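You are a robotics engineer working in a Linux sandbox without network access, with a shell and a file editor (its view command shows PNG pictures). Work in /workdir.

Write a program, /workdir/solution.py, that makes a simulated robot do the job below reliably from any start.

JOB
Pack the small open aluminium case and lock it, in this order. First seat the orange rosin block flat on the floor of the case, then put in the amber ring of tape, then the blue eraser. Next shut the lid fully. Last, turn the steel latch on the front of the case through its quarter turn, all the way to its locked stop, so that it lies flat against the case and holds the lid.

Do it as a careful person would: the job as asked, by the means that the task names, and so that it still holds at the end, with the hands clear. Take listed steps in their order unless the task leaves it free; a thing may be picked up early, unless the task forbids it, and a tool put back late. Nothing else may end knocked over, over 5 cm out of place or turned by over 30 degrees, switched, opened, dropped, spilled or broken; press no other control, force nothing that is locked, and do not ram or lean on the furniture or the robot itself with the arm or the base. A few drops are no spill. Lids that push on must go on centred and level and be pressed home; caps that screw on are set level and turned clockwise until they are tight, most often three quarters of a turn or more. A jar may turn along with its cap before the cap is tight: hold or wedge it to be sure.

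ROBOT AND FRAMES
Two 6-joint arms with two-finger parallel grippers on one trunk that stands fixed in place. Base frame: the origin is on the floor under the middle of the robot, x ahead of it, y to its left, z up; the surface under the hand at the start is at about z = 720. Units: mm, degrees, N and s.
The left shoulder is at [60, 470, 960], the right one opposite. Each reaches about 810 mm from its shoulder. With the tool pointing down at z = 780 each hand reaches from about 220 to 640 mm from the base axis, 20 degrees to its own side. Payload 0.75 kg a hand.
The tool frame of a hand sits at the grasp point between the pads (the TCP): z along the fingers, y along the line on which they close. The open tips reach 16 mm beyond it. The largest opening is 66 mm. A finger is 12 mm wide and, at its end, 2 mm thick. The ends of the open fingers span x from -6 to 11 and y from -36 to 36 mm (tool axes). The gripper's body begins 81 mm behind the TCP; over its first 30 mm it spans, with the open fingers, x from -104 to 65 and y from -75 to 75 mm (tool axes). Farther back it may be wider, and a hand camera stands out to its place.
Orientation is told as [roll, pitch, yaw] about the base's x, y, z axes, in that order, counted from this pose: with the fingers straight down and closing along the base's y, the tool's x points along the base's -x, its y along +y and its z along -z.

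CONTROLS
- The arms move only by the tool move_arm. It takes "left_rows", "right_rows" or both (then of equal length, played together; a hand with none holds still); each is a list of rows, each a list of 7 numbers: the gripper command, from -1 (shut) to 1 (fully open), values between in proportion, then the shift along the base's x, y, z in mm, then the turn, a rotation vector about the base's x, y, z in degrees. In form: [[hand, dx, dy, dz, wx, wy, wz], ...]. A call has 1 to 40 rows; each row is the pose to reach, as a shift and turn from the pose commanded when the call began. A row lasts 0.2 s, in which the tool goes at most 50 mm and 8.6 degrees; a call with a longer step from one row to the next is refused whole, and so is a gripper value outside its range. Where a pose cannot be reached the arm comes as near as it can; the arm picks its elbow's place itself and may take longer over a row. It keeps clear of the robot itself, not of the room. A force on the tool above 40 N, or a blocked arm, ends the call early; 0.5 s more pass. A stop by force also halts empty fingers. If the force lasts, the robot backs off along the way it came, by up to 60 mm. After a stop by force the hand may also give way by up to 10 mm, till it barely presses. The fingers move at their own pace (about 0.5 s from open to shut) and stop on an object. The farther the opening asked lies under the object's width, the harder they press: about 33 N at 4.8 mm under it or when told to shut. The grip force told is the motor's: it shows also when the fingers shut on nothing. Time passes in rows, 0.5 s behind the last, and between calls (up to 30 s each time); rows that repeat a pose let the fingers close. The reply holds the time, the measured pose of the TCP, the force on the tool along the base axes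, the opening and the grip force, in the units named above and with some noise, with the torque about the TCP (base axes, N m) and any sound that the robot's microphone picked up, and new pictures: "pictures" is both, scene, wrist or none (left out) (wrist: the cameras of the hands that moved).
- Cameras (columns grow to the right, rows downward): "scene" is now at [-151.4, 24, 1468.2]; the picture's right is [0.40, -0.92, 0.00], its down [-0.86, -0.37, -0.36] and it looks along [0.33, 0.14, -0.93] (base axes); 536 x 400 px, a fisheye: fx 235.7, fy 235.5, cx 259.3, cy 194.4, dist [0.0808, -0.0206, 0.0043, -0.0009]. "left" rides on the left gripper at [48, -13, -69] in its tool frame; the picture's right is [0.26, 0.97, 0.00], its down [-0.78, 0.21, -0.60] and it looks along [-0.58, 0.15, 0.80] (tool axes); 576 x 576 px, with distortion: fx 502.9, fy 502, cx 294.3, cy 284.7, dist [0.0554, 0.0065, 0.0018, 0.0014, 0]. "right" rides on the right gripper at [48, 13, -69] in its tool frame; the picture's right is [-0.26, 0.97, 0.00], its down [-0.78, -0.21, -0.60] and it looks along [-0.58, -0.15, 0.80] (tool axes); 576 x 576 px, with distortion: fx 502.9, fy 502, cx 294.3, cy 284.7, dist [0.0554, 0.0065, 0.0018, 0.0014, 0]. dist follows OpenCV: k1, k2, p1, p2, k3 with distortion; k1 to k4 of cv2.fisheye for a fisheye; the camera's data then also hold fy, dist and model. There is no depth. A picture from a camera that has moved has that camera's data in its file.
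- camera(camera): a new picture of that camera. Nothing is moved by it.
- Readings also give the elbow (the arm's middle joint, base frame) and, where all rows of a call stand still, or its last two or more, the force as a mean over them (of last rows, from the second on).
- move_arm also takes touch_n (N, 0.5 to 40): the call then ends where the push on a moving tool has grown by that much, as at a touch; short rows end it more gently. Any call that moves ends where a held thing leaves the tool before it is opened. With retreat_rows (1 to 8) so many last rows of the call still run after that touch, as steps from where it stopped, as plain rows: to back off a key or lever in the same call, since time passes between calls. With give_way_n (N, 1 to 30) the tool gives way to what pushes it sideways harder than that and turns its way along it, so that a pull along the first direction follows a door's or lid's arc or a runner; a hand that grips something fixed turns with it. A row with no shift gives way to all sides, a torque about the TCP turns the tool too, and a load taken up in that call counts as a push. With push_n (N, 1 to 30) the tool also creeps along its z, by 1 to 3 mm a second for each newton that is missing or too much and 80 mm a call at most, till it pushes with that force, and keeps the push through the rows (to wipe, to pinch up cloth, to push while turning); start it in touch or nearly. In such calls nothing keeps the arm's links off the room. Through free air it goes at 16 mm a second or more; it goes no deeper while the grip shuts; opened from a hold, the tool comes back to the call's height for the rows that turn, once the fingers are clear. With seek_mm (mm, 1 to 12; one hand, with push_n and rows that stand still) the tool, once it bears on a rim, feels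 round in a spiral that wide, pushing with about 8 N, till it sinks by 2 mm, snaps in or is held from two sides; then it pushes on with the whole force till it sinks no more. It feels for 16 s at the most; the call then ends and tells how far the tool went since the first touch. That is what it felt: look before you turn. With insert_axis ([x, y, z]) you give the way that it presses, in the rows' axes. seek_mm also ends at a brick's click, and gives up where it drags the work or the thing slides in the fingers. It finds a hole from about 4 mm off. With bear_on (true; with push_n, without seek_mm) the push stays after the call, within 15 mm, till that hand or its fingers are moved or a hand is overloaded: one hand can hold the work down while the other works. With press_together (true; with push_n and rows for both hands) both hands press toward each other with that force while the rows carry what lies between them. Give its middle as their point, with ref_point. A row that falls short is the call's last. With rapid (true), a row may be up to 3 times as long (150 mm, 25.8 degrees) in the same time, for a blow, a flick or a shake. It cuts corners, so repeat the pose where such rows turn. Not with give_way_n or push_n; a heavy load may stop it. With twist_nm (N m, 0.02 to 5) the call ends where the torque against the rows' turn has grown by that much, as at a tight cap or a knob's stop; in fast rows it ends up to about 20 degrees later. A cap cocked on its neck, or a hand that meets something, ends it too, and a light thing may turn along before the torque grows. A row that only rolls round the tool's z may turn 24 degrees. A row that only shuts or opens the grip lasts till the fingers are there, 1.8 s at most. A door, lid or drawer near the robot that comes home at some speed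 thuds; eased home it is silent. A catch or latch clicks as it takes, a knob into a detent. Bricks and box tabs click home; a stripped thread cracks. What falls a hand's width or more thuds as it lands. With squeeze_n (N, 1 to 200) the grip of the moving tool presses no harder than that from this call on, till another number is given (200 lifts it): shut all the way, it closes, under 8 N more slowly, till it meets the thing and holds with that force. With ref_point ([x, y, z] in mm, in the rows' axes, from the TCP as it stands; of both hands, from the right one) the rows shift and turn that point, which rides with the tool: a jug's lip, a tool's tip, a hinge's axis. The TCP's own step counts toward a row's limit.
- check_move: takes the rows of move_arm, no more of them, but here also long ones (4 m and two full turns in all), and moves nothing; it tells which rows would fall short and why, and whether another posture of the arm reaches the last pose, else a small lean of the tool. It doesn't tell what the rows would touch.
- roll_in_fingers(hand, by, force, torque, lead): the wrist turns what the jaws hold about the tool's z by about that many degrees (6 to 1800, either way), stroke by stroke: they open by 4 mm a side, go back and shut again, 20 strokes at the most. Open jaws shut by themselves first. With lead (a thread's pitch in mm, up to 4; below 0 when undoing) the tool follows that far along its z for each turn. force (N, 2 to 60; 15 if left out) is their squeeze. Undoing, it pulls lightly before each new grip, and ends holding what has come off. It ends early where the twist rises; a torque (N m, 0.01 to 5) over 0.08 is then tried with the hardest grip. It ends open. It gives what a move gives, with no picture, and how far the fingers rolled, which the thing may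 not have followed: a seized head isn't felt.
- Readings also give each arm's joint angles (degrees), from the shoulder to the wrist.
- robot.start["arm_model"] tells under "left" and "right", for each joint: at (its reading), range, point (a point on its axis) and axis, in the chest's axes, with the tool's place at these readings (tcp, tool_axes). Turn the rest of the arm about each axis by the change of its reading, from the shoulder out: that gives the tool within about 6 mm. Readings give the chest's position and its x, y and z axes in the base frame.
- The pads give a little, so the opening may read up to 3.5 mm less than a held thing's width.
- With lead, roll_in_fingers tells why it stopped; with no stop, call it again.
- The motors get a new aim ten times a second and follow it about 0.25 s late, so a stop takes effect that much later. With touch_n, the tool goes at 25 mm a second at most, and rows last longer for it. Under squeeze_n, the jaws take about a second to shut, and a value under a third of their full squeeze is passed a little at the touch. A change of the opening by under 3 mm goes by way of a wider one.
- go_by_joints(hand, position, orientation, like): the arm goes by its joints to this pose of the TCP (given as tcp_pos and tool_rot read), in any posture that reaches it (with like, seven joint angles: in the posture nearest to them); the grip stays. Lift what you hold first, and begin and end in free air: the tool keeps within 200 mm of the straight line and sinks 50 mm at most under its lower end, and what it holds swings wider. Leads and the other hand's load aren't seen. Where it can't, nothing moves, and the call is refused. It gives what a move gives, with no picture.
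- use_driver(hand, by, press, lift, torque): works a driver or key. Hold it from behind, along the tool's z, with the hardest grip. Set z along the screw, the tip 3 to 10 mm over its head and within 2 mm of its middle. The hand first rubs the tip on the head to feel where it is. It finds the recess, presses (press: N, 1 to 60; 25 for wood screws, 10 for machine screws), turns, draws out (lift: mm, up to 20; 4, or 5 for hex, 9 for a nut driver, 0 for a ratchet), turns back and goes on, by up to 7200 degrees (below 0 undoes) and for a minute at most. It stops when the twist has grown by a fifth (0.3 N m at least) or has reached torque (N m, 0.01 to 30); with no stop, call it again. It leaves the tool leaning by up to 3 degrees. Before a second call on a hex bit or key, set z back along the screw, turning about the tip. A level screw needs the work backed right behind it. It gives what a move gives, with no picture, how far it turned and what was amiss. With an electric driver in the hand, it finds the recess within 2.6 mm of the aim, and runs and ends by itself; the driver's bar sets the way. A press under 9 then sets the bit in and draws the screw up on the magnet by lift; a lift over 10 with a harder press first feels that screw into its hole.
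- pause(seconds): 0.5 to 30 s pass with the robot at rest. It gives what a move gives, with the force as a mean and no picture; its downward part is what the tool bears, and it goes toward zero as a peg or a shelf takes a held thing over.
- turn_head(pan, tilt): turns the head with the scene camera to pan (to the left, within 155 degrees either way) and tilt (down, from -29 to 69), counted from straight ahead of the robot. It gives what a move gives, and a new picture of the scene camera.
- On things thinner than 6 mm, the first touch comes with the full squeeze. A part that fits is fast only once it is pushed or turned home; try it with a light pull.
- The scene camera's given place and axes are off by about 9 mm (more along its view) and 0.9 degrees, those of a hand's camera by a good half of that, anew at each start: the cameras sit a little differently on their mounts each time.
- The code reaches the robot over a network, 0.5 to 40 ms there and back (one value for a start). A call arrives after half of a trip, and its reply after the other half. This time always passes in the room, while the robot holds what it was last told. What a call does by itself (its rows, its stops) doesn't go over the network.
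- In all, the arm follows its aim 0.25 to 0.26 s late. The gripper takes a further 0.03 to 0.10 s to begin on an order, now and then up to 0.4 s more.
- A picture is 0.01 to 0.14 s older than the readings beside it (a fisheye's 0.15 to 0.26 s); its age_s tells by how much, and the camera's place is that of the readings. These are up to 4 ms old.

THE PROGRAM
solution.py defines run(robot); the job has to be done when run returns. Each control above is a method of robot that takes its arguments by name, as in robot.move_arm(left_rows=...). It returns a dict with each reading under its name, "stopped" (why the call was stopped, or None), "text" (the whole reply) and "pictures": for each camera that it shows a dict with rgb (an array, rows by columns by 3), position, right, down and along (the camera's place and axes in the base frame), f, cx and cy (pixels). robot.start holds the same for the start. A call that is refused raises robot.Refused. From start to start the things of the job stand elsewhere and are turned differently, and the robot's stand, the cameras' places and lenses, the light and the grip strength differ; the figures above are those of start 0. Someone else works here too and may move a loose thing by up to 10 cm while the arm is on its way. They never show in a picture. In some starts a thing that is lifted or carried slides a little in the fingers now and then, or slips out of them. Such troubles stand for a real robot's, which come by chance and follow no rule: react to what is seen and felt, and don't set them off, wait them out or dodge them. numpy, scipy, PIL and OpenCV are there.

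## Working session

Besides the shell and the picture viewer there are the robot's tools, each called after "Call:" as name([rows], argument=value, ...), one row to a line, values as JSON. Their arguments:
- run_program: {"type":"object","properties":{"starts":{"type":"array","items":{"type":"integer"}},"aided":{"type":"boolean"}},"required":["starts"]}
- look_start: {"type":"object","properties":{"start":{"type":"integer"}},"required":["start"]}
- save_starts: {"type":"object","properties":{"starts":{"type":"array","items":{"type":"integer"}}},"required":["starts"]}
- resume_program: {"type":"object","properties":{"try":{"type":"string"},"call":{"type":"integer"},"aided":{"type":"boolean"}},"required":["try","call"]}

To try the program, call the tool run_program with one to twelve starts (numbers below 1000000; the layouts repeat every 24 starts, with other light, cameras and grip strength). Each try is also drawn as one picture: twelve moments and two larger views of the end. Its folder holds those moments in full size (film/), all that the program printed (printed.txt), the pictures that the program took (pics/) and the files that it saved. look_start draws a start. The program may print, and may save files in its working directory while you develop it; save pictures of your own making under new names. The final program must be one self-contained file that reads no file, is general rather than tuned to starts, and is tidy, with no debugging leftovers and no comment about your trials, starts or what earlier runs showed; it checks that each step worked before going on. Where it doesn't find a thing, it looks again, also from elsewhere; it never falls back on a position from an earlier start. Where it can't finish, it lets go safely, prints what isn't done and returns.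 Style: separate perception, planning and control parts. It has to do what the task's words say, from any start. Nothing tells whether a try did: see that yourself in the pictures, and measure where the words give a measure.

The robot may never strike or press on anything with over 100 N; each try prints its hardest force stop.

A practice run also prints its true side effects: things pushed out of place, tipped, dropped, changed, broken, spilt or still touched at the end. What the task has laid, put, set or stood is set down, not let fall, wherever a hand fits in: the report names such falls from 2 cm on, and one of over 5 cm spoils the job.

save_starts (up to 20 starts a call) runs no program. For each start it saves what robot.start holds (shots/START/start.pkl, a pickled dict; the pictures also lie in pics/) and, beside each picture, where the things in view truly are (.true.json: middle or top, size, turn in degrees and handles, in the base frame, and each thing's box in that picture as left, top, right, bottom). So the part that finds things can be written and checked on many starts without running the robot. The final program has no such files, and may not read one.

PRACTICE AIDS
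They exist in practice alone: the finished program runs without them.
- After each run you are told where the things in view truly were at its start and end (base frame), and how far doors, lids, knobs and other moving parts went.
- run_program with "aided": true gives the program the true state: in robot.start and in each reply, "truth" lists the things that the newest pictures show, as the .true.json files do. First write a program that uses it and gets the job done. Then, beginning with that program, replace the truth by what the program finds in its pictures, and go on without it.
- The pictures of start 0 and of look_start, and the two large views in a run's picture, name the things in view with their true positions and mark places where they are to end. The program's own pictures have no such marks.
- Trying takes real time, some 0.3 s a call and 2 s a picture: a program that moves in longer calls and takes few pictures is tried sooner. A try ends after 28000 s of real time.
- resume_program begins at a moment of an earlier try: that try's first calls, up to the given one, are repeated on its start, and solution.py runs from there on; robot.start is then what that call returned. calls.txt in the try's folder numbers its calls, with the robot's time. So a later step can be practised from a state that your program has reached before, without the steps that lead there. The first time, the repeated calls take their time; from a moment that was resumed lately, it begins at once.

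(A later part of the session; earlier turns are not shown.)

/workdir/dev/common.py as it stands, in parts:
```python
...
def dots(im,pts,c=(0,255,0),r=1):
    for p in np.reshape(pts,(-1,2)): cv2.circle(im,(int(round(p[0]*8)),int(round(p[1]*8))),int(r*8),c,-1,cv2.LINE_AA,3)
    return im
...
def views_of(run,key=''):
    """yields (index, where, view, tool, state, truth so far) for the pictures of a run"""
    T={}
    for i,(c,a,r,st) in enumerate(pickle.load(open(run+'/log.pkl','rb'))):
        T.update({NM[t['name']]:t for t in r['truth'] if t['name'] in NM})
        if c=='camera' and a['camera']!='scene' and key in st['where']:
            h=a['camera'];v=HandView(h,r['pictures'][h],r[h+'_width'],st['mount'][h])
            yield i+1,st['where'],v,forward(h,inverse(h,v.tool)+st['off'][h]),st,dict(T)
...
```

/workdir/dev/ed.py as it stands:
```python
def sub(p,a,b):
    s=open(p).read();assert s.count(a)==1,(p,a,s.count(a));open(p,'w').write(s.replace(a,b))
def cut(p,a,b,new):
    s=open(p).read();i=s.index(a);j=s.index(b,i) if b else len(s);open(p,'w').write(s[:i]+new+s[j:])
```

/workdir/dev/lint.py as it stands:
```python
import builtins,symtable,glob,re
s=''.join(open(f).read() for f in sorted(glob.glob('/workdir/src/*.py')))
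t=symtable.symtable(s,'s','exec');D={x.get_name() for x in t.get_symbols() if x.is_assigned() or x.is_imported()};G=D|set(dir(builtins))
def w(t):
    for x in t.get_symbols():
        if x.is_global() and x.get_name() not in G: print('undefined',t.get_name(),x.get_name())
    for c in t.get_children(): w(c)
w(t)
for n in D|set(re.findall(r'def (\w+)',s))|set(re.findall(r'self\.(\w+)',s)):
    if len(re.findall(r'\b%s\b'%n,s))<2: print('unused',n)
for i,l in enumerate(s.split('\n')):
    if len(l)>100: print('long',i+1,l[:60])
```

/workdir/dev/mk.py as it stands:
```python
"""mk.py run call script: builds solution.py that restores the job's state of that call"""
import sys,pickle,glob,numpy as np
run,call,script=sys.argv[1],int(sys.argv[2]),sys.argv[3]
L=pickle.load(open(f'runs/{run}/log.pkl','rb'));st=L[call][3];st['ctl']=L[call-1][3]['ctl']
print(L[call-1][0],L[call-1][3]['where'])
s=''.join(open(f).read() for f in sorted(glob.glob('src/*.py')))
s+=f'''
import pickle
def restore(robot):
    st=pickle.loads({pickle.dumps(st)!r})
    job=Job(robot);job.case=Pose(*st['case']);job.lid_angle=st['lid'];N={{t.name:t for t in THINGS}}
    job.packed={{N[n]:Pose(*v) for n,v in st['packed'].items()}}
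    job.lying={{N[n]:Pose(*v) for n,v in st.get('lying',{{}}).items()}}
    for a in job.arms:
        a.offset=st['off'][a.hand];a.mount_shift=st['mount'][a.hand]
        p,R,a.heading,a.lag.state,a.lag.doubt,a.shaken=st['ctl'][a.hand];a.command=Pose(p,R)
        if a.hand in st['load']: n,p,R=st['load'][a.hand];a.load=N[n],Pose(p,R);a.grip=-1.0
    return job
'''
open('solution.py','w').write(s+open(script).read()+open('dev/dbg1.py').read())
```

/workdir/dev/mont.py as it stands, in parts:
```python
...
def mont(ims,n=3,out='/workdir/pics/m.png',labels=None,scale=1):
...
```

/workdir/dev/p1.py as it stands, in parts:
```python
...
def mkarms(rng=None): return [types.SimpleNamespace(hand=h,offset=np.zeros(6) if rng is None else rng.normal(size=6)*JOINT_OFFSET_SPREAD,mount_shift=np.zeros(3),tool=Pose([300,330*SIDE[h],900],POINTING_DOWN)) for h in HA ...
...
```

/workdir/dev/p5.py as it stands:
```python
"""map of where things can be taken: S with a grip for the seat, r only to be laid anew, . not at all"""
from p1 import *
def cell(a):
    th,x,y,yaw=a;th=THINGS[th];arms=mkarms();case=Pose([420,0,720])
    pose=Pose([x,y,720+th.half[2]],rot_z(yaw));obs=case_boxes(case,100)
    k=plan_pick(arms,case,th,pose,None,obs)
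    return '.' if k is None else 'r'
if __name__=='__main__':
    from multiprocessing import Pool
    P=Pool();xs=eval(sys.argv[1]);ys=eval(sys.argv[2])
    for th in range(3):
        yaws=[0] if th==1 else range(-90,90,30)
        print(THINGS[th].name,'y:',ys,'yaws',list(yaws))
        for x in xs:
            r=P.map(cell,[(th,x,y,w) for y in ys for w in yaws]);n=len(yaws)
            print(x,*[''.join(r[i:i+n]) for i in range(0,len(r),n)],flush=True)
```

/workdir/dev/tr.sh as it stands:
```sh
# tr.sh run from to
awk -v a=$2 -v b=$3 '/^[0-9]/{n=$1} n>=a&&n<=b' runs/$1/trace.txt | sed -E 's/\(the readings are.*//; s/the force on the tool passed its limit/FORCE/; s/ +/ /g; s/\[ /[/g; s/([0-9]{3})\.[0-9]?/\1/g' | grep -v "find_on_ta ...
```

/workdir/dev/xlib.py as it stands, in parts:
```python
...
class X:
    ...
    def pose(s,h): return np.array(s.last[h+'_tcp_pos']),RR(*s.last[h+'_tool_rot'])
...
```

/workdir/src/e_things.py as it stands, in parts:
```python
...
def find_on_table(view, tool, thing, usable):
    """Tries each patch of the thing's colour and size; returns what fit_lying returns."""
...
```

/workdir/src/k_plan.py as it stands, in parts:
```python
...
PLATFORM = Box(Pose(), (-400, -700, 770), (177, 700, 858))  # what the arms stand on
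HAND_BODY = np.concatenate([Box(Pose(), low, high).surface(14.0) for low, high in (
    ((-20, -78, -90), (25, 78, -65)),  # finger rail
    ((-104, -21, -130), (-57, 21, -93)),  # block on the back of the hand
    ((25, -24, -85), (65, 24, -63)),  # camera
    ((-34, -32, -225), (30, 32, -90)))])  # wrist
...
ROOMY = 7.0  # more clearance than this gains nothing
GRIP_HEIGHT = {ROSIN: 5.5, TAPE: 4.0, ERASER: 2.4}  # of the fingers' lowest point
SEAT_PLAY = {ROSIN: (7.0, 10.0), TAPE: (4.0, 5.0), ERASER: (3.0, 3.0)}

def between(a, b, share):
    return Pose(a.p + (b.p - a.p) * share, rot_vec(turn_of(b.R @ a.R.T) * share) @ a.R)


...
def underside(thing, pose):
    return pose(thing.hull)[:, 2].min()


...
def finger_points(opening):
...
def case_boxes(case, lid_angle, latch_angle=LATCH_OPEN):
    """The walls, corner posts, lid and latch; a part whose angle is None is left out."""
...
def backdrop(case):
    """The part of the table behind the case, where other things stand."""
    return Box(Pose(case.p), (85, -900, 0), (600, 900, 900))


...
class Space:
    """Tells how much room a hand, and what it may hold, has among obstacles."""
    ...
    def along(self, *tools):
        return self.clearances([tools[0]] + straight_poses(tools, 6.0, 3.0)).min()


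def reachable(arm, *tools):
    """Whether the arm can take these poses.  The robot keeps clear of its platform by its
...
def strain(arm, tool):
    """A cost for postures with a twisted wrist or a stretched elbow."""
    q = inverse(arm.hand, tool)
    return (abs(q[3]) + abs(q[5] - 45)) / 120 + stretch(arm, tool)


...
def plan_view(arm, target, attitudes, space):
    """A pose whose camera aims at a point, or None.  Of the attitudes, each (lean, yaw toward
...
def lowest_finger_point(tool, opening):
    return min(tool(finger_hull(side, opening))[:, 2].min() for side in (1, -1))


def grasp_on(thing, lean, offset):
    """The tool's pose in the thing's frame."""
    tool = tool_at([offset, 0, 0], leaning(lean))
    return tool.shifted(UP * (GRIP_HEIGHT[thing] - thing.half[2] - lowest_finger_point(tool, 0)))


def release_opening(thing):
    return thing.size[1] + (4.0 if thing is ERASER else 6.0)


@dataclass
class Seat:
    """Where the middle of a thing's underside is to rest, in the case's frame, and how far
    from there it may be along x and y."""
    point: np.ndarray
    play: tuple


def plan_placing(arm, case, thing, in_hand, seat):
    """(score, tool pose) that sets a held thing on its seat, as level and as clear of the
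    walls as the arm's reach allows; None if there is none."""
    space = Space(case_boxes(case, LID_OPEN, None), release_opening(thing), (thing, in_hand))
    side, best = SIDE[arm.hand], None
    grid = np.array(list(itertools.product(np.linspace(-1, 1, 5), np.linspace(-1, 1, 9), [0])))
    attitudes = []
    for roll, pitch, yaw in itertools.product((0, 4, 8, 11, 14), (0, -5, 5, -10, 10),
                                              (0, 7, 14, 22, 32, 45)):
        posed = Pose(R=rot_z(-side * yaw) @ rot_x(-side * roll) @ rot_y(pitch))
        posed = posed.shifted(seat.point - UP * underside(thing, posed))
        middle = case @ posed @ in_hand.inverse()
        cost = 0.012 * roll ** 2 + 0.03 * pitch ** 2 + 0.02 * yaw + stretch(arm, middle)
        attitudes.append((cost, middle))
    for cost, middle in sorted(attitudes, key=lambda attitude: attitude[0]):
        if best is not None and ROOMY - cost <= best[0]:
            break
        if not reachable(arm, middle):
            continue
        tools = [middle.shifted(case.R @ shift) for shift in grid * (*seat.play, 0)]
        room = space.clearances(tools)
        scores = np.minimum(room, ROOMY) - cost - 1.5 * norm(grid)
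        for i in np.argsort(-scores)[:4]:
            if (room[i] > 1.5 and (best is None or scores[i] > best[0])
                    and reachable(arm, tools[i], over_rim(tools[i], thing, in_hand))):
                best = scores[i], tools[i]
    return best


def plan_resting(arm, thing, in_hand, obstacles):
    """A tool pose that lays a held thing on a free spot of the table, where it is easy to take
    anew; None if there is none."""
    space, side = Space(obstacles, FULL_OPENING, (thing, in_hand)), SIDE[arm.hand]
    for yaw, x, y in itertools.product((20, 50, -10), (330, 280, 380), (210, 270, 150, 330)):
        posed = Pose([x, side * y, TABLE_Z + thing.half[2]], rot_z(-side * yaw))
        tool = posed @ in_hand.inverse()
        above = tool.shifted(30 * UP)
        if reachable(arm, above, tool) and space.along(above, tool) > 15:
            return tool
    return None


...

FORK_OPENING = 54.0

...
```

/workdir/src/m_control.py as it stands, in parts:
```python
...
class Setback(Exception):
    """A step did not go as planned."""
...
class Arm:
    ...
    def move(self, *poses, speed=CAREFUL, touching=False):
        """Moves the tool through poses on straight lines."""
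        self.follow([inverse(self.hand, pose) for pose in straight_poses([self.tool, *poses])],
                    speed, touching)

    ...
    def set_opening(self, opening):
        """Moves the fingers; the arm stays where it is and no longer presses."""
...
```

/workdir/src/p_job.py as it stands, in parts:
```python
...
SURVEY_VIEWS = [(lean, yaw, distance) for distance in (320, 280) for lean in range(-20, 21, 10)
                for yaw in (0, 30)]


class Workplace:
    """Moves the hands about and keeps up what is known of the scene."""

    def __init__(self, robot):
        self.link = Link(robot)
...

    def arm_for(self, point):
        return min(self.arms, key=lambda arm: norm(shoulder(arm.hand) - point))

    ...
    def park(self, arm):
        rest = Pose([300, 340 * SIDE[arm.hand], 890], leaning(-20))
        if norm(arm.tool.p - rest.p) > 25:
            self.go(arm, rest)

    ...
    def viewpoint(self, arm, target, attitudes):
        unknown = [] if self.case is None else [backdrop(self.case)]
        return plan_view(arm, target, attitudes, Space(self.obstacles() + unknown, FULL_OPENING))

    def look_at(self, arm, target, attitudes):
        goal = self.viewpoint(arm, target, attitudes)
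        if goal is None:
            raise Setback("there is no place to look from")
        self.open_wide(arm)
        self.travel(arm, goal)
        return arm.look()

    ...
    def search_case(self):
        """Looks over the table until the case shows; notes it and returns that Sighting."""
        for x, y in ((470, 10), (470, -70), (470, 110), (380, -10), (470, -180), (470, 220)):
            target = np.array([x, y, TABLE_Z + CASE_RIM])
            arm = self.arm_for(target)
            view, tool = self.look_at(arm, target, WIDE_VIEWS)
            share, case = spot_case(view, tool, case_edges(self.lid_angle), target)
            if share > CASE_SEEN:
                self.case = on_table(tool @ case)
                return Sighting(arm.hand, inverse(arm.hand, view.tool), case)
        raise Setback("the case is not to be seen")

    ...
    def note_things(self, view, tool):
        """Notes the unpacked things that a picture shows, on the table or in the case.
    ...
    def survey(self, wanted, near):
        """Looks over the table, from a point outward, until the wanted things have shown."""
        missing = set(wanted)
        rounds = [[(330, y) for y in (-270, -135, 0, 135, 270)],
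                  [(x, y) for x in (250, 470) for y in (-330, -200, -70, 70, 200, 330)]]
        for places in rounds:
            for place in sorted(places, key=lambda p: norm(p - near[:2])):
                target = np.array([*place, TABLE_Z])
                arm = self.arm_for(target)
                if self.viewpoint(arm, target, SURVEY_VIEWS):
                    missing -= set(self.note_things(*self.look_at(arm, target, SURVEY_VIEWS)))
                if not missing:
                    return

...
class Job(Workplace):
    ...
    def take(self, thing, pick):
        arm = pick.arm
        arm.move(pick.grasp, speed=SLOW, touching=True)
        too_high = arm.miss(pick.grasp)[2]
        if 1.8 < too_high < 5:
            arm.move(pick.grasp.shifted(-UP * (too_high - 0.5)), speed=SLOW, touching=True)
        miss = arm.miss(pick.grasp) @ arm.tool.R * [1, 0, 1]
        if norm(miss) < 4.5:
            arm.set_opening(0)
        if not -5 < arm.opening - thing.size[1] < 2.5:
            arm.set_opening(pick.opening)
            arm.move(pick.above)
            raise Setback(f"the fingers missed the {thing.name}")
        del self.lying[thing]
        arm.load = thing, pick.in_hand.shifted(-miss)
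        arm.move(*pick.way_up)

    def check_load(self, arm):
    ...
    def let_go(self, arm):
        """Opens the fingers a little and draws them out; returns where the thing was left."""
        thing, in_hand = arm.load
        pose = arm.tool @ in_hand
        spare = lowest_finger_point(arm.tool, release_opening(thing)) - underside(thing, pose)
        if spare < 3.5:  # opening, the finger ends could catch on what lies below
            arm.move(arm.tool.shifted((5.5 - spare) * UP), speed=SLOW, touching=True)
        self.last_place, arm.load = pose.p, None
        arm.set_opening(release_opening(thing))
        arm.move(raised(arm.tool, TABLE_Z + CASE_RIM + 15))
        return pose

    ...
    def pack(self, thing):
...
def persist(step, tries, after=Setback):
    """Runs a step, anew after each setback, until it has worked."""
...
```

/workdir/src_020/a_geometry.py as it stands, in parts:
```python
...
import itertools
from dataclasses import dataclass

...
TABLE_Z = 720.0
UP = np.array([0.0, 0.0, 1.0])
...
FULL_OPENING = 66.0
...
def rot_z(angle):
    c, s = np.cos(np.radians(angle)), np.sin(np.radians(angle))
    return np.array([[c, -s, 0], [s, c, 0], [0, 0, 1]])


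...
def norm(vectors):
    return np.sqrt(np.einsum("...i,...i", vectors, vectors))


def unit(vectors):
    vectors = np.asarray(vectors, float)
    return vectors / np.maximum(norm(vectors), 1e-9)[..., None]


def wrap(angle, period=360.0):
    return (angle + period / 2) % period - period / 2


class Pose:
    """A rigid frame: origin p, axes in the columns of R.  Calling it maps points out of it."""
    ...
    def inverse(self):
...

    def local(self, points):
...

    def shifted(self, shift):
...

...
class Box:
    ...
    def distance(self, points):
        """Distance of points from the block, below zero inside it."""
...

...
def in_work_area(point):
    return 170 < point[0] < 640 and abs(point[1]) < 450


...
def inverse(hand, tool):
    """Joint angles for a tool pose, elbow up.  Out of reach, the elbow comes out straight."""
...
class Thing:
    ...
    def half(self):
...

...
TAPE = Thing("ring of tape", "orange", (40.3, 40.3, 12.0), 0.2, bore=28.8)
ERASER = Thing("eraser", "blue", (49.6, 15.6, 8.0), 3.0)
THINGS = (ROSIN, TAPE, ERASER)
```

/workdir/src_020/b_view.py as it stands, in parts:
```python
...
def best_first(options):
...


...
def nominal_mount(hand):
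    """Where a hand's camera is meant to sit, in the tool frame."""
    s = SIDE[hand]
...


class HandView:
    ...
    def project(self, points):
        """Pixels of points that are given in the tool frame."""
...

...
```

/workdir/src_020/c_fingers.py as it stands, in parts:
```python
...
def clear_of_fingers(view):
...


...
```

```bash
cd /workdir && cp -r src src_021 && cat > /tmp/e.py <<'E'
exec(open('dev/ed.py').read())
p='src/k_plan.py'
cut(p,'@dataclass\nclass Pick:','FORK_OPENING =','''@dataclass
class Pick:
    """How a thing is taken: the way down, the way up, how the thing is held, its width between
    the fingers and their opening on the way down."""
    arm: object
    above: Pose
    grasp: Pose
    way_up: list
    in_hand: Pose
    width: float
    opening: float

    @property
    def near(self):
        return between(self.grasp, self.above, 0.33)

    def moved(self, change):
        return replace(self, above=change @ self.above, grasp=change @ self.grasp,
                       way_up=[change @ tool for tool in self.way_up])


def plan_way_up(arm, tool, loaded):
    """The poses that lift a thing, after drawing it out from under whatever overhangs it;
    None if there are none."""
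    back = -unit(tool.R[:, 2] * [1, 1, 0])
    for slide in (0, 12, 24, -12, -24, 48, 72):
        way_up = [tool.shifted(slide * back + UP * z) for z in (2, 32)][slide == 0:]
        if (PLATFORM.distance(way_up[-1](loaded.points) + 50 * UP).min() > 4
                and loaded.along(*way_up) > 3 and reachable(arm, *way_up)
                and loaded.along(tool, *way_up) > min(3.0, loaded.along(tool) - 2.5)):
            return way_up
    return None


def ways_to_take(arm, thing, pose, grasp, turns, obstacles):
    """(score, Pick) for each turn with which a grasp fits on the thing where it lies.
    Where the grasp is a little askew, the closing fingers turn the thing straight."""
    for turn in turns:
        tool = pose @ Pose(R=rot_z(turn)) @ grasp
        above = tool @ Pose([9, 0, -58])
        if not reachable(arm, tool, above):
            continue
        askew = 0 if thing.bore else abs(wrap(turn, 180))
        width = thing.size[1] if askew < 20 else np.ptp(tool.local(pose(thing.hull))[:, 1])
        room, opening = max((min(Space(obstacles, opening).along(above, tool),
                                 (opening - width) / 2, ROOMY), opening)
                            for opening in np.minimum(width + np.array([18, 11, 7]), FULL_OPENING))
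        if room < 1.5 or Space(obstacles, FULL_OPENING).along(above) < 5:
            continue
        way_up = plan_way_up(arm, tool, Space(obstacles, width, (thing, grasp.inverse())))
        if way_up is not None:
            cost = 0.25 * min(askew, 100 - askew) + 0.03 * norm((way_up[0].p - tool.p)[:2])
            yield (room - strain(arm, tool) - cost,
                   Pick(arm, above, tool, way_up, grasp.inverse(), width, opening))


def plan_pick(arms, case, thing, pose, seat, obstacles):
    """The best Pick whose grip also serves to set the thing on a seat, or without a seat the
    best with any grip; None if there is none."""
    leans, offsets, turns = (0, 10, 20, 30, 40, 47, -10, -20, -30), (0,), range(0, 360, 15)
    if seat:
        leans = (20, 15, 26, 32, 9)
    if seat and not thing.bore:
        offsets, turns = (0, 6, -6), [end + a for end in (0, 180) for a in (0, -7, 7, -14, 14)]
    best = (-np.inf, None)
    for arm, lean, offset in itertools.product(arms, leans, offsets):
        grasp = grasp_on(thing, lean, offset)
        picks = best_first(ways_to_take(arm, thing, pose, grasp, turns, obstacles))
        cost = 0.1 * abs(offset) + 0.02 * abs(lean) + norm(arm.tool.p - pose.p) / 200
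        if picks and picks[0][0] + ROOMY - cost > best[0]:
            placing = plan_placing(arm, case, thing, grasp.inverse(), seat) if seat else (ROOMY,)
            if placing is not None and picks[0][0] + placing[0] - cost > best[0]:
                best = picks[0][0] + placing[0] - cost, picks[0][1]
    return best[1]


''')
sub(p,'itertools.product((20, 50, -10), (330, 280, 380), (210, 270, 150, 330)):','''itertools.product((20, 200, 50, 230, -10, 170), (330, 280, 380),
                                       (210, 270, 150, 330)):''')
sub('src/a_geometry.py','from dataclasses import dataclass','from dataclasses import dataclass, replace')
sub('src/a_geometry.py','170 < point[0] < 640','120 < point[0] < 640')
p='src/p_job.py'
sub(p,'''                for yaw in (0, 30)]
''','''                for yaw in (0, 30)]
BACKWARD_VIEWS = [(lean, yaw, 280) for yaw in (165, 140) for lean in (10, 17, 3)]
# Rounds of places to look at; the backward views reach under the robot's platform.
SURVEY_ROUNDS = [[(330, y, SURVEY_VIEWS) for y in range(-270, 271, 135)],
                 [(x, y, SURVEY_VIEWS) for x in (260, 470) for y in range(-325, 326, 130)]
                 + [(200, y, BACKWARD_VIEWS) for y in range(-270, 271, 135)]]
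''')
cut(p,'        rounds = [[(330, y)','                if not missing:','''        for places in SURVEY_ROUNDS:
            for x, y, attitudes in sorted(places, key=lambda place: norm(place[:2] - near[:2])):
                target = np.array([x, y, TABLE_Z])
                for arm in self.arms_for(target):
                    if self.viewpoint(arm, target, attitudes):
                        missing -= set(self.note_things(*self.look_at(arm, target, attitudes)))
                        break
''')
sub(p,'''    def arm_for(self, point):
        return min(''','''    def arms_for(self, point):
        return sorted(''')
sub(p,'arm = self.arm_for(target)','arm = self.arms_for(target)[0]')
sub(p,'if not -5 < arm.opening - thing.size[1] < 2.5:','if not thing.size[1] - 5 < arm.opening < pick.width + 2.5:')
sub(p,'''        arm.load = thing, pick.in_hand.shifted(-miss)
        arm.move(*pick.way_up)
''','''        crosswise = arm.opening > thing.size[1] + 2.5
        arm.load = thing, pick.in_hand.shifted(-miss) @ Pose(R=rot_z(90 * crosswise))
        arm.move(*pick.way_up)
        if crosswise:
            raise Setback(f"the {thing.name} has to be laid down and taken anew")
''')
sub(p,'''        pose = arm.tool @ in_hand
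        spare = lowest_finger_point(arm.tool, release_opening(thing)) - underside(thing, pose)''','''        pose, opening = arm.tool @ in_hand, max(release_opening(thing), arm.opening + 4.5)
        spare = lowest_finger_point(arm.tool, opening) - underside(thing, pose)''')
sub(p,'        arm.set_opening(release_opening(thing))\n','        arm.set_opening(opening)\n')
E
python3 /tmp/e.py && python3 dev/lint.py; python3 - <<'E'
import sys;sys.path.insert(0,'dev')
from p1 import *
for i,w,v,tool,st,T in views_of('runs/021_start60'):
    if i in(78,82,85):
        s,p=find_on_table(v,tool,TAPE,clear_of_fingers(v));print(i,s,p and p.p)
for cx,cy in((420,0),(420,50),(420,-50)):
  case=Pose([cx,cy,720]);sp=Space(case_boxes(case,100)+[backdrop(case)],66)
  for x,y,att in SURVEY_ROUNDS[1][-5:]:
    o=[]
    for a in mkarms():
        t=plan_view(a,np.array([x,y,720.]),att,sp);o+=[a.hand[0],t and inverse(a.hand,t).round(),t and t(nominal_mount(a.hand).p).round()]
    print(cy,x,y,*o)
E
time OMP_NUM_THREADS=1 python3 dev/p5.py "[150,160,175,190,210,235]" "[-280,-160,-40,40,160,280]"
```

```text
unused __call__
unused __matmul__
78 0.8629298454490375 [163.89 154.53 725.15]
82 0.8822631168643097 [164.91 154.09 725.41]
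85 0.4492244564490992 [165.26 153.73 726.05]
0 200 -270 l None None r [  24.    6.  124.    7.   58. -146.] [ 374. -359.  920.]
0 200 -135 l [ 62.  43.  62.  10.  73. -81.] [320.  19. 920.] r [  42.   18.  107.   10.   61. -128.] [ 374. -224.  920.]
0 200 0 l [  54.   35.   78.   10.   71. -115.] [374.  89. 920.] r [  54.   35.   78.   10.   71. -115.] [374. -89. 920.]
0 200 135 l [  42.   18.  107.   10.   61. -128.] [374. 224. 920.] r [ 62.  43.  62.  10.  73. -81.] [320. -19. 920.]
0 200 270 l [  24.    6.  124.    7.   58. -146.] [374. 359. 920.] r None None
50 200 -270 l None None r [  24.    6.  124.    7.   58. -146.] [ 374. -359.  920.]
50 200 -135 l [ 62.  43.  62.  10.  73. -81.] [320.  19. 920.] r [  42.   18.  107.   10.   61. -128.] [ 374. -224.  920.]
50 200 0 l [  54.   35.   78.   10.   71. -115.] [374.  89. 920.] r [  54.   35.   78.   10.   71. -115.] [374. -89. 920.]
50 200 135 l [  42.   18.  107.   10.   61. -128.] [374. 224. 920.] r [ 62.  43.  62.  10.  73. -81.] [320. -19. 920.]
50 200 270 l [  24.    6.  124.    7.   58. -146.] [374. 359. 920.] r None None
-50 200 -270 l None None r [  24.    6.  124.    7.   58. -146.] [ 374. -359.  920.]
-50 200 -135 l [ 62.  43.  62.  10.  73. -81.] [320.  19. 920.] r [  42.   18.  107.   10.   61. -128.] [ 374. -224.  920.]
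-50 200 0 l [  54.   35.   78.   10.   71. -115.] [374.  89. 920.] r [  54.   35.   78.   10.   71. -115.] [374. -89. 920.]
-50 200 135 l [  42.   18.  107.   10.   61. -128.] [374. 224. 920.] r [ 62.  43.  62.  10.  73. -81.] [320. -19. 920.]
-50 200 270 l [  24.    6.  124.    7.   58. -146.] [374. 359. 920.] r None None
rosin block y: [-280, -160, -40, 40, 160, 280] yaws [-90, -60, -30, 0, 30, 60]
150 ...... ...... ...... ...... ...... ......
160 ...... ...... ...... ...... ...... ......
175 rrrrrr rrrrrr rrrrrr rrrrrr rrrrrr rrrrrr
190 rrrrrr rrrrrr rrrrrr rrrrrr rrrrrr rrrrrr
210 rrrrrr rrrrrr rrrrrr rrrrrr rrrrrr rrrrrr
235 rrrrrr rrrrrr rrrrrr rrrrrr rrrrrr rrrrrr
ring of tape y: [-280, -160, -40, 40, 160, 280] yaws [0]
150 . . . . . .
160 . . . . . .
175 r r r r r r
190 r r r r r r
210 r r r r r r
235 r r r r r r
eraser y: [-280, -160, -40, 40, 160, 280] yaws [-90, -60, -30, 0, 30, 60]
150 ...... ...... ...... ...... ...... ......
160 ...... ...... ...... ...... ...... ......
175 rrrrrr rrrrrr rrrrrr rrrrrr rrrrrr rrrrrr
190 rrrrrr rrrrrr rrrrrr rrrrrr rrrrrr rrrrrr
210 rrrrrr rrrrrr rrrrrr rrrrrr rrrrrr rrrrrr
235 rrrrrr rrrrrr rrrrrr rrrrrr rrrrrr rrrrrr
real	0m31.822s
user	0m58.646s
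sys	0m0.076s
```

```bash
cd /workdir && python3 - <<'E'
import sys;sys.path.insert(0,'dev')
from p1 import *
a=mkarms()[0]
for th in (TAPE,ERASER):
 for lean in (40,44,47,50,52):
  for off in (0,-6):
    t=Pose([160,150,720+th.half[2]])@Pose(R=rot_z(180))@grasp_on(th,lean,off)
    d=PLATFORM.distance(t(HAND_BODY));k=d.argmin()
    print(th.name,lean,off,inverse('left',t).round(),'plat %.1f'%d[k],HAND_BODY[k],t(HAND_BODY[k]),'table %.1f'%(t(HAND_BODY)[:,2].min()-720),'fing %.1f'%PLATFORM.distance(t(finger_points(66))).min())
E
grep -rn -i "platform\|177" dev/*.py notes* 2>/dev/null | cut -c1-160 | head
```

```text
ring of tape 40 0 [  53.   40.  108.   35.   63. -152.] plat -1.5 [-68.75 -21.   -93.  ] [175.48 171.   856.45] table 27.5 fing -4.0
ring of tape 40 -6 [  53.   41.  107.   35.   64. -152.] plat 4.5 [-68.75 -21.   -93.  ] [181.48 171.   856.45] table 27.5 fing 0.5
ring of tape 44 0 [  52.   43.  106.   37.   67. -153.] plat 5.5 [-80.5 -21.  -93. ] [176.01 171.   863.47] table 20.8 fing -1.2
ring of tape 44 -6 [  52.   43.  105.   36.   68. -153.] plat 7.4 [-80.5 -21.  -93. ] [182.01 171.   863.47] table 20.8 fing 3.3
ring of tape 47 0 [  51.   44.  104.   37.   70. -154.] plat 7.7 [-80.5 -21.  -93. ] [183.11 171.   862.62] table 15.8 fing 0.2
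ring of tape 47 -6 [  51.   45.  103.   37.   71. -154.] plat 13.0 [-80.5 -21.  -93. ] [189.11 171.   862.62] table 15.8 fing 5.2
ring of tape 50 0 [  51.   46.  102.   38.   73. -155.] plat 13.6 [-80.5 -21.  -93. ] [190.15 171.   861.4 ] table 10.7 fing 2.2
ring of tape 50 -6 [  50.   47.  101.   38.   74. -155.] plat 17.0 [-92.25 -21.   -93.  ] [188.59 171.   870.4 ] table 10.7 fing 7.3
ring of tape 52 0 [  50.   47.  101.   39.   75. -156.] plat 15.7 [-92.25 -21.   -93.  ] [187.56 171.   869.63] table 7.2 fing 3.7
ring of tape 52 -6 [  49.   48.  100.   38.   76. -155.] plat 20.2 [-92.25 -21.   -93.  ] [193.56 171.   869.63] table 7.2 fing 8.8
eraser 40 0 [  53.   41.  108.   35.   63. -152.] plat -1.5 [-68.75 -21.   -93.  ] [175.48 171.   854.85] table 25.9 fing -2.6
eraser 40 -6 [  53.   41.  107.   35.   64. -152.] plat 4.4 [-80.5 -21.  -93. ] [172.48 171.   862.4 ] table 25.9 fing 0.7
eraser 44 0 [  52.   43.  106.   37.   67. -153.] plat 3.9 [-80.5 -21.  -93. ] [176.01 171.   861.87] table 19.2 fing -1.2
eraser 44 -6 [  52.   43.  105.   36.   68. -153.] plat 6.3 [-80.5 -21.  -93. ] [182.01 171.   861.87] table 19.2 fing 3.7
eraser 47 0 [  51.   45.  104.   37.   70. -154.] plat 6.8 [-80.5 -21.  -93. ] [183.11 171.   861.02] table 14.2 fing 1.2
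eraser 47 -6 [  51.   45.  103.   37.   71. -154.] plat 12.3 [-92.25 -21.   -93.  ] [181.1  171.   869.62] table 14.2 fing 6.0
eraser 50 0 [  51.   46.  102.   38.   73. -155.] plat 12.2 [-92.25 -21.   -93.  ] [182.59 171.   868.8 ] table 9.1 fing 3.2
eraser 50 -6 [  50.   47.  101.   38.   73. -155.] plat 15.8 [-92.25 -21.   -93.  ] [188.59 171.   868.8 ] table 9.1 fing 8.2
eraser 52 0 [  50.   48.  101.   39.   75. -156.] plat 14.6 [-92.25 -21.   -93.  ] [187.56 171.   868.03] table 5.6 fing 4.6
eraser 52 -6 [  49.   48.  100.   38.   75. -156.] plat 19.4 [-92.25 -21.   -93.  ] [193.56 171.   868.03] table 5.6 fing 9.6
dev/e5.py:5:        L.follow([inverse('left',Pose([400,200,950],R)),inverse('left',Pose([400,177,849],R))])
dev/p2.py:12:        print('  ',lean,turn,inverse(h,t).round(),inverse(h,ab).round(),[PLATFORM.distance(x(o)).min().round() for x in(t,ab)])
```

```bash
cd /workdir && python3 - <<'E'
import sys;sys.path.insert(0,'dev')
from p1 import *
ims=[]
for i,w,v,tool,st,T in views_of('runs/021_start60'):
    if i in(78,82,99):
        im=np.ascontiguousarray((255*(v.rgb/255)**.6).astype(np.uint8))
        for z,c in((770,(255,0,0)),(780,(0,255,0)),(790,(0,0,255)),(858,(255,255,0))):
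            P=tool.local([[177,y,z] for y in range(-60,500,10)]);P=P[v.mount.local(P)[:,2]>20]
            dots(im,v.project(P),c,1.5)
        ims.append(im)
mont(ims,3,'/tmp/a.png',scale=.8)
E
```

```text
(no output)
```

View /tmp/a.png

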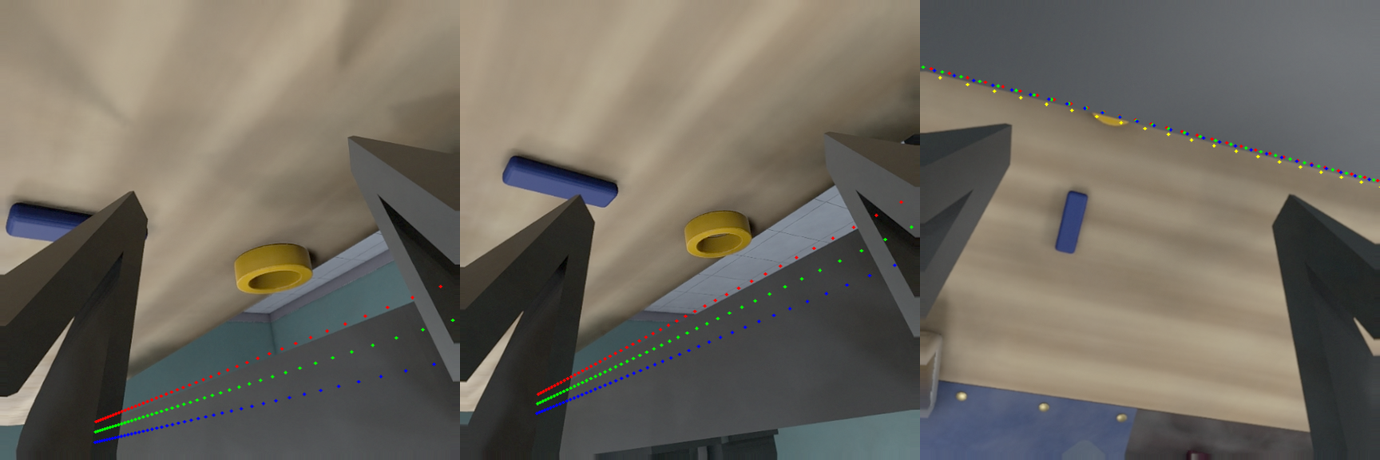

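```bash
cd /workdir && cat > /tmp/e.py <<'E'
exec(open('dev/ed.py').read())
p='src/k_plan.py'
cut(p,'    leans, offsets, turns = (0, 10','        grasp = grasp_on','''    grips, turns = ANY_GRIPS, range(0, 360, 15)
    if seat:
        grips = list(itertools.product((20, 15, 26, 32, 9), (0,) if thing.bore else (0, 6, -6)))
    if seat and not thing.bore:
        turns = [end + askew for end in (0, 180) for askew in (0, -7, 7, -14, 14)]
    best = (-np.inf, None)
    for arm, (lean, offset) in itertools.product(arms, grips):
''')
sub(p,'''SEAT_PLAY =''','''ANY_GRIPS = [(lean, 0) for lean in (0, 10, 20, 30, 40, 47, -10, -20, -30)] + [(50, -6), (50, -10)]
SEAT_PLAY =''')
sub(p,'''    """The tool's pose in the thing's frame."""''','''    """The tool's pose in the thing's frame, for a grip that is offset along the thing's x."""''')
E
python3 /tmp/e.py && python3 dev/lint.py; OMP_NUM_THREADS=1 python3 dev/p5.py "[150,155,160,165]" "[-160,40]"
cat > dev/rest.py <<'E'

def run(robot):
    job=restore(robot)
    for t in THINGS:
        if t not in job.packed: persist(lambda: job.pack(t), 9)
    persist(job.shut_lid,4);persist(job.lock_latch,4)
    for a in job.arms: job.park(a)
E
cat > dev/rest1.py <<'E'

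def run(robot):
    job=restore(robot)
    t=next(t for t in THINGS if t not in job.packed)
    persist(lambda: job.pack(t), 5)
    for a in job.arms: job.park(a)
E
python3 dev/mk.py 021_start60 82 dev/rest1.py
```

```text
unused __call__
unused __matmul__
rosin block y: [-160, 40] yaws [-90, -60, -30, 0, 30, 60]
150 ...... ......
155 rrrrrr ......
160 rrrrrr rrrrrr
165 rrrrrr rrrrrr
ring of tape y: [-160, 40] yaws [0]
150 . .
155 r r
160 r r
165 r r
eraser y: [-160, 40] yaws [-90, -60, -30, 0, 30, 60]
150 ...... ......
155 rrrrrr ......
160 rrrrrr rrrrrr
165 rrrrrr rrrrrr
camera close_in/aim_afresh
```

Call:
resume_program(try="021_start60", call=82, aided=true)

```text
start 60: the program ran to its end; ended at 344 s after 62 calls; force stops 0; side effects: none; picture: runs/022_start60/film.png
truly, at the start (base frame, mm): rosin block middle [296.0, -208.0, 728.0], turned 17.0 degrees; parts case top [420.0, 0.0, 723.0], turned -90.0 degrees; blue eraser middle [265.0, 139.0, 724.0], turned -2.0 degrees; parts case lid middle [487.0, 0.0, 805.0], turned to 100.0 degrees (shut 0.0, open 100.0); parts case latch middle [365.0, 0.0, 743.0], turned to 80.0 degrees (shut 0.0, open 80.0); aluminium parts case middle [420.0, 0.0, 745.0], turned -90.0 degrees; glass screen guard middle [552.0, 171.0, 720.0], turned 142.0 degrees; sealed cleaner tin middle [629.0, 73.0, 788.0], turned 83.0 degrees; alcohol bottle cap middle [669.0, -152.0, 822.0], turned 72.0 degrees; repair book cover middle [545.0, 338.0, 734.0], turned to -0.0 degrees (shut 0.0, open 180.0); repair book middle [545.0, 338.0, 727.0], turned 86.0 degrees; toothpick pot cap middle [659.0, -226.0, 784.0], turned 90.0 degrees; phone display middle [677.0, 67.0, 792.0], turned 173.0 degrees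; navy curtain middle [524.0, -482.0, 1033.0], its own corners [[504.0, -649.0, 153.0], [533.0, -308.0, 154.0], [537.0, -305.0, 1910.0], [519.0, -650.0, 1910.0]], 2% lying open; alcohol bottle middle [669.0, -152.0, 766.0], turned 72.0 degrees; toothpick middle [650.0, -229.0, 753.0], turned 90.0 degrees
truly, at the end (base frame, mm): rosin block middle [424.0, -1.0, 731.0], turned 93.0 degrees; parts case top [420.0, 0.0, 723.0], turned -90.0 degrees; amber tape roll middle [430.0, 0.0, 745.0], turned 4.0 degrees; blue eraser middle [265.0, 139.0, 724.0], turned -2.0 degrees; parts case lid middle [487.0, 0.0, 805.0], turned to 100.0 degrees (shut 0.0, open 100.0); parts case latch middle [365.0, 0.0, 743.0], turned to 80.0 degrees (shut 0.0, open 80.0); steel parts dish middle [490.0, 455.0, 728.0], turned 90.0 degrees; repair book cover middle [545.0, 338.0, 734.0], turned to -0.0 degrees (shut 0.0, open 180.0); repair book middle [545.0, 338.0, 727.0], turned 86.0 degrees; navy curtain middle [524.0, -482.0, 1033.0], its own corners [[504.0, -649.0, 153.0], [533.0, -308.0, 154.0], [537.0, -305.0, 1910.0], [519.0, -650.0, 1910.0]], 2% lying open; heating mat plug middle [440.0, 640.0, 753.0], turned 90.0 degrees; aluminium parts case middle [420.0, 0.0, 745.0], turned -90.0 degrees; toothpick pot cap middle [659.0, -226.0, 784.0], turned 90.0 degrees; toothpick middle [650.0, -229.0, 753.0], turned 90.0 degrees; toothpick middle [656.0, -230.0, 753.0], turned 90.0 degrees; white wiping rag middle [643.0, 213.0, 724.0], its own corners [[643.0, 114.0, 721.0], [579.0, 206.0, 721.0], [646.0, 307.0, 721.0], [581.0, 221.0, 723.0]], 58% lying open
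truly, parts that move: parts case lid turns from 0 (shut) to 100 (open) degrees: 100 at the start, 100 to 100 on the way, 100 at the end; parts case latch turns from 0 (shut) to 80 (open) degrees: 80 at the start, 80 to 80 on the way, 80 at the end; repair book cover turns from 0 (shut) to 180 (open) degrees: -0 at the start, -0 to -0 on the way, -0 at the end; nipper handle turns from 0 (shut) to 28 (open) degrees: -0 at the start, -0 to -0 on the way, -0 at the end; parts case handle turns from 0 (shut) to 178 (open) degrees: 0.1 at the start, 0.1 to 0.1 on the way, 0.1 at the end; lamp lower arm turns from -15 (shut) to 35 (open) degrees: -0 at the start, -0 to -0 on the way, -0 at the end
```

```bash
cd /workdir && bash dev/tr.sh 022_start60 0 70 | cut -c1-130; head -3 runs/022_start60/trace.txt
```

```text
1 192s r locate/view_case/travel/go to [355 -40.5 865] miss [1.6 -0.1 1.1] w 66.2 q62 F9
2 PIC r rosin=422,0,731 y93 t0; eraser=265,139,724 y-2 t0; lid=100; latch=80; case=420,0,745 y-90 t0; handle=0;
 fit_case 0.89
3 198s r locate/view_case/travel/park/go to [292 -340 875] miss [-1.5 0.3 1.1] w 66.2 q120 F13
4 201s l locate/view_case/travel/go to [347 45.2 875] miss [-1.3 1.6 -1.2] w 66.3 q67 F24
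5 PIC l
 fit_case 0.78
6 205s l locate/survey/travel/go to [225 24.3 917] miss [1.8 0. -1. ] w 66.3 q67 F19
7 PIC l
 find_on_table eraser 0.92 [265 140 722] -2
8 209s l locate/survey/travel/park/go to [292 340 875] miss [0.5 -1.9 -0.5] w 66.3 q120 F15
9 212s r locate/survey/travel/go to [268 -107 920] miss [-0. 0.5 -1.3] w 66.2 q84 F18
10 PIC r
11 216s r locate/survey/travel/park/go to [292 -340 875] miss [0.7 -1.5 -0.1] w 66.2 q119 F15
12 220s l locate/survey/travel/go to [263 103 932 ] miss [-1.2 -0.5 1.7] w 66.3 q83 F20
13 PIC l tape=165,152,726 y-169 t0;
 find_on_table eraser 0.89 [264 140 723 ] -2
14 224s l locate/survey/travel/park/go to [292 340 875] miss [0. 0.3 -1. ] w 66.3 q120 F15
15 226s r locate/survey/travel/go to [268 -242 920] miss [0.4 0. -0.3] w 66.2 q109 F13
16 PIC r
17 229s r locate/survey/travel/park/go to [292 -340 875] miss [-0.4 0.2 0.7] w 66.2 q120 F14
18 231s l locate/survey/travel/go to [263 238 932 ] miss [1.8 -0.4 1.1] w 66.3 q108 F11
19 PIC l
20 234s l locate/survey/travel/park/go to [292 340 875] miss [-0.1 0.6 -0.6] w 66.3 q120 F5
21 238s r locate/survey/travel/go to [198 -37.8 920] miss [0.5 -1. 0.3] w 66.2 q77 F18
22 PIC r
23 242s r locate/survey/travel/park/go to [292 -340 875] miss [0.7 1.8 -0.4] w 66.2 q120 F14
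24 246s l locate/survey/travel/go to [193 33.9 932 ] miss [0. -0.9 1.6] w 66.3 q75 F20
25 PIC l
 find_on_table eraser 0.89 [264 141 723] -2
26 254s l locate/survey/travel/go to [324 60. 842] miss [0.3 1.7 -1.8] w 66.3 q78 F5
27 PIC l
28 260s l locate/survey/travel/park/go to [292 340 875] miss [-0.4 -0.4 0.4] w 66.3 q120 F16
29 264s r locate/survey/travel/go to [343 -37.8 887] miss [-0.3 0.1 1. ] w 66.2 q66 F23
30 PIC r
31 269s r locate/survey/travel/park/go to [292 -340 875] miss [0.5 0.6 -0.7] w 66.2 q120 F15
32 272s l locate/survey/travel/go to [334 33.9 896] miss [1. 0.7 -0.7] w 66.3 q65 F25
33 PIC l
34 276s l locate/survey/travel/park/go to [292 340 875] miss [-0.3 1.5 0.2] w 66.3 q120 F15
35 283s r locate/survey/travel/go to [315 -189 834] miss [-0.6 -1.1 0.9] w 66.2 q108 F12
36 PIC r
37 289s r locate/survey/travel/park/go to [292 -340 875] miss [0.2 -0.9 0.7] w 66.2 q120 F15
38 296s l locate/survey/travel/go to [324 195 842] miss [-0.9 -0.7 -0.1] w 66.3 q107 F14
39 PIC l
 find_on_table ring of tape 0.81 [163 150 725] 1
 find_on_table eraser 0.98 [263 137 723 ] -2
 plan_pick None True
 plan_pick ('left', 'lean 47', np.float64(58.3)) False
40 299s l close_in/travel/go to [212 151 760] miss [1.6 -0.7 -0.9] w 66.3 q97 F17
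41 PIC l
 find_on_table ring of tape 0.80 [165 153 726] 23
43 302s l close_in to [181 153 738] miss [0.3 -0.9 0.1] w 57.9 q102 F8
44 PIC l
 find_on_table ring of tape 0.85 [165 153 726] -14
45 304s l take to [165 153 727] miss [0. -0.6 -1. ] w 57.9 q104 F6
48 310s l take to [213 154 759] miss [1.2 -2. 0.7] w 38.7 q97 F18
49 PIC l tape=215,151,760 y-169 t0;
 find_held 0.85 [-0.2 0.2 -0.1] [-0. 0.2 0. ]
51 322s l set_in_case/bring_over_seat/travel/go to [426 -0.5 796] miss [-1.2 1.5 -1.8] w 38.7 q75 F7
52 323s l set_in_case/bring_over_seat to [426 -0.5 790] miss [-1.5 1.6 -1.9] w 38.7 q75 F8
53 PIC l tape=426,1,788 y4 t11;
 find_held 0.79 [0.1 0.1 -0.1] [0.2 0.7 -0.2]
 case_in_place True
54 326s l set_in_case/lower to [426 -0.5 770] miss [-0.3 -2.3 -1.2] w 38.7 q74 F9
55 328s l set_in_case/lower to [426 -0.5 757] miss [-0.5 0.5 -0.2] w 38.7 q75 F8
56 330s l set_in_case/lower to [426 -0.5 743] miss [2.4 0.9 4.9] w 38.7 q75 F9
58 334s l let_go to [427 2.2 785 ] miss [-0.2 0.9 -1. ] w 46.6 q76 F21
60 338s l locate/view_case/travel/go to [347 44.1 875] miss [1.1 -0.9 0.8] w 65.8 q65 F10
61 PIC l rosin=424,-1,731 y93 t0; tape=430,0,745 y4 t0;
 fit_case 0.78
 find_in_case 0.78 [429 -0.4 746 ]
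62 344s l park/go to [292 340 875] miss [1.7 -0.7 1. ] w 65.8 q119 F15
1 192s r locate/view_case/travel/go to [355.4 -40.5 865.3] miss [ 1.6 -0.1  1.1] w 66.2 q62 F9
2 PIC r rosin=422,0,731 y93 t0; eraser=265,139,724 y-2 t0; lid=100; latch=80; case=420,0,745 y-90 t0; handle=0;
    fit_case 0.89
```

```bash
cd /workdir && for s in 60 61 62 63; do echo == $s; grep -E "INJECT|dropped|SETBACK|PIC . [rte]|plan_pick|TEXT" runs/021_start$s/trace.txt | sed -n '/INJECT/,$p' | grep -v "injected\|has left\|INJECT" | cut -c1-110 | uniq -c | head -32; done
```

```text
== 60
      1    dropped at [422.2  -2.1 791.9] opening 0.0
      1 47 PIC r rosin=420,-1,731 y86 t0;
      1     plan_pick ('right', 'lean 15', 43.0) True
      1 61 PIC r rosin=421,-2,783 y89 t1;
      1 64 PIC r rosin=420,-2,787 y93 t1;
      1 73 PIC r rosin=422,0,731 y93 t0;
      1     plan_pick ('right', 'lean 26', 58.3) True
      1 78 PIC r tape=165,152,726 y-169 t0;
      1     plan_pick ('right', 'lean 26', 58.3) True
      1 SETBACK the ring of tape is no longer where it was
      8 SETBACK the ring of tape is not to be seen
== 61
      1    dropped at [470.    5.9 794.7] opening 0.0
      1 44 PIC r rosin=464,-2,731 y101 t0;
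      1     plan_pick ('right', 'lean 15', 43.0) True
      1 58 PIC r rosin=467,4,788 y95 t2;
      1 61 PIC r rosin=479,8,794 y98 t7;
      1 70 PIC r rosin=477,8,731 y98 t0;
      1     plan_pick ('right', 'lean 26', 58.3) True
      1 80 PIC r tape=332,82,756 y-9 t0;
      1    dropped at [475.7  11.1 792.4] opening 0.0
      1 86 PIC r rosin=477,7,731 y98 t0; tape=477,10,745 y-41 t0;
      1     plan_pick ('right', 'lean 32', 47.3) True
      1 100 PIC r tape=476,10,786 y-41 t1;
      1 103 PIC r tape=478,8,789 y-43 t7;
      1 111 PIC r rosin=479,9,731 y99 t0; tape=479,9,745 y-43 t0;
      1     plan_pick ('left', 'lean 26', 33.6) True
      1 122 PIC l eraser=389,172,756 y-129 t0;
      1    dropped at [463.8  25.5 818.7] opening 0.1
      1 127 PIC l tape=479,9,745 y-42 t0; eraser=459,36,731 y-154 t90;
      6 SETBACK the eraser is not to be seen
      1     plan_pick None True
      1     plan_pick None False
      1 455 TEXT ['heard: thud']
      1 458 PIC l rosin=481,6,731 y97 t0; tape=481,6,745 y-44 t0; eraser=462,35,731 y-155 t90; lid=0; case=471,-2,745 
      1 464 TEXT ['heard: click']
      1 468 PIC l rosin=483,6,731 y97 t0; tape=483,6,745 y-44 t0; eraser=464,34,731 y-155 t90; latch=0; case=474,-2,74
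== 62
      1    dropped at [ 377.2 -121.9  818.4] opening 0.0
      1 50 PIC r rosin=371,-120,728 y-143 t0;
      1     plan_pick ('right', 'lean 20', 54.0) True
      1 69 PIC r rosin=369,-118,760 y-143 t0;
      1 72 PIC r rosin=469,-52,789 y-90 t6;
      1 81 PIC r rosin=472,-50,731 y-90 t0;
      1     plan_pick ('right', 'lean 15', 58.3) True
      1 91 PIC r tape=321,0,757 y-42 t0;
      1    dropped at [474.8 -51.2 783.7] opening 0.0
      1 97 PIC r tape=472,-49,745 y-79 t0;
      1     plan_pick ('right', 'lean 15', 58.3) True
      1 111 PIC r tape=472,-48,788 y-79 t0;
      1 120 PIC r tape=475,-48,745 y-80 t0;
      1     plan_pick ('left', 'lean 15', 33.6) True
      1 131 PIC l eraser=439,200,756 y-40 t0;
      1    dropped at [471.4 -43.6 785.7] opening 0.0
      1 138 PIC l eraser=474,-48,755 y-43 t0;
      1     plan_pick ('left', 'lean 32', 26.6) True
      1 SETBACK the fingers missed the eraser
      1     plan_pick ('left', 'lean 32', 26.6) True
      1 152 PIC l rosin=473,-50,731 y-90 t0; eraser=475,-48,755 y-43 t0;
      1 160 PIC l tape=477,-45,745 y-80 t0; eraser=475,-49,788 y-44 t0;
      1 163 PIC l eraser=474,-49,782 y-45 t4;
      1 172 PIC l tape=478,-47,745 y-80 t0; eraser=476,-50,755 y-45 t0;
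      1 179 TEXT ['heard: thud']
      1 182 PIC l rosin=476,-54,731 y-93 t0; tape=481,-51,745 y-83 t0; eraser=478,-55,755 y-48 t0; lid=0; case=473,-54
      1 189 TEXT ['heard: click']
      1 193 PIC l rosin=478,-55,731 y-92 t0; tape=483,-51,745 y-83 t0; eraser=481,-55,755 y-47 t0; latch=0; case=475,-
== 63
      1    dropped at [474.7  -0.  788.4] opening 0.0
      1 51 PIC r rosin=480,5,731 y84 t0;
      1     plan_pick None True
      1     plan_pick None False
      1     plan_pick ('left', 'lean 26', 58.3) True
      1 65 PIC l tape=338,155,755 y-62 t1;
      1    dropped at [454.6  16.  831.7] opening 0.1
      1 70 PIC l tape=457,21,739 y-106 t35;
      1     plan_pick None True
      1     plan_pick None False
      1     plan_pick ('left', 'lean 20', 33.6) True
      1 83 PIC l eraser=419,144,755 y149 t0;
      1    dropped at [460.2  43.8 820.5] opening 0.0
      1 88 PIC l tape=457,22,739 y-107 t35; eraser=460,33,754 y-154 t139;
      1     plan_pick None True
      1     plan_pick None False
      1 98 TEXT ['heard: thud']
      1 101 PIC l rosin=482,2,731 y82 t0; tape=460,20,739 y-109 t35; eraser=463,31,754 y-156 t139; lid=0; case=472,-2,
      1 108 TEXT ['heard: click']
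      1 112 PIC l rosin=484,2,731 y83 t0; tape=462,19,739 y-108 t35; eraser=465,31,754 y-156 t139; latch=0; case=474,-
```

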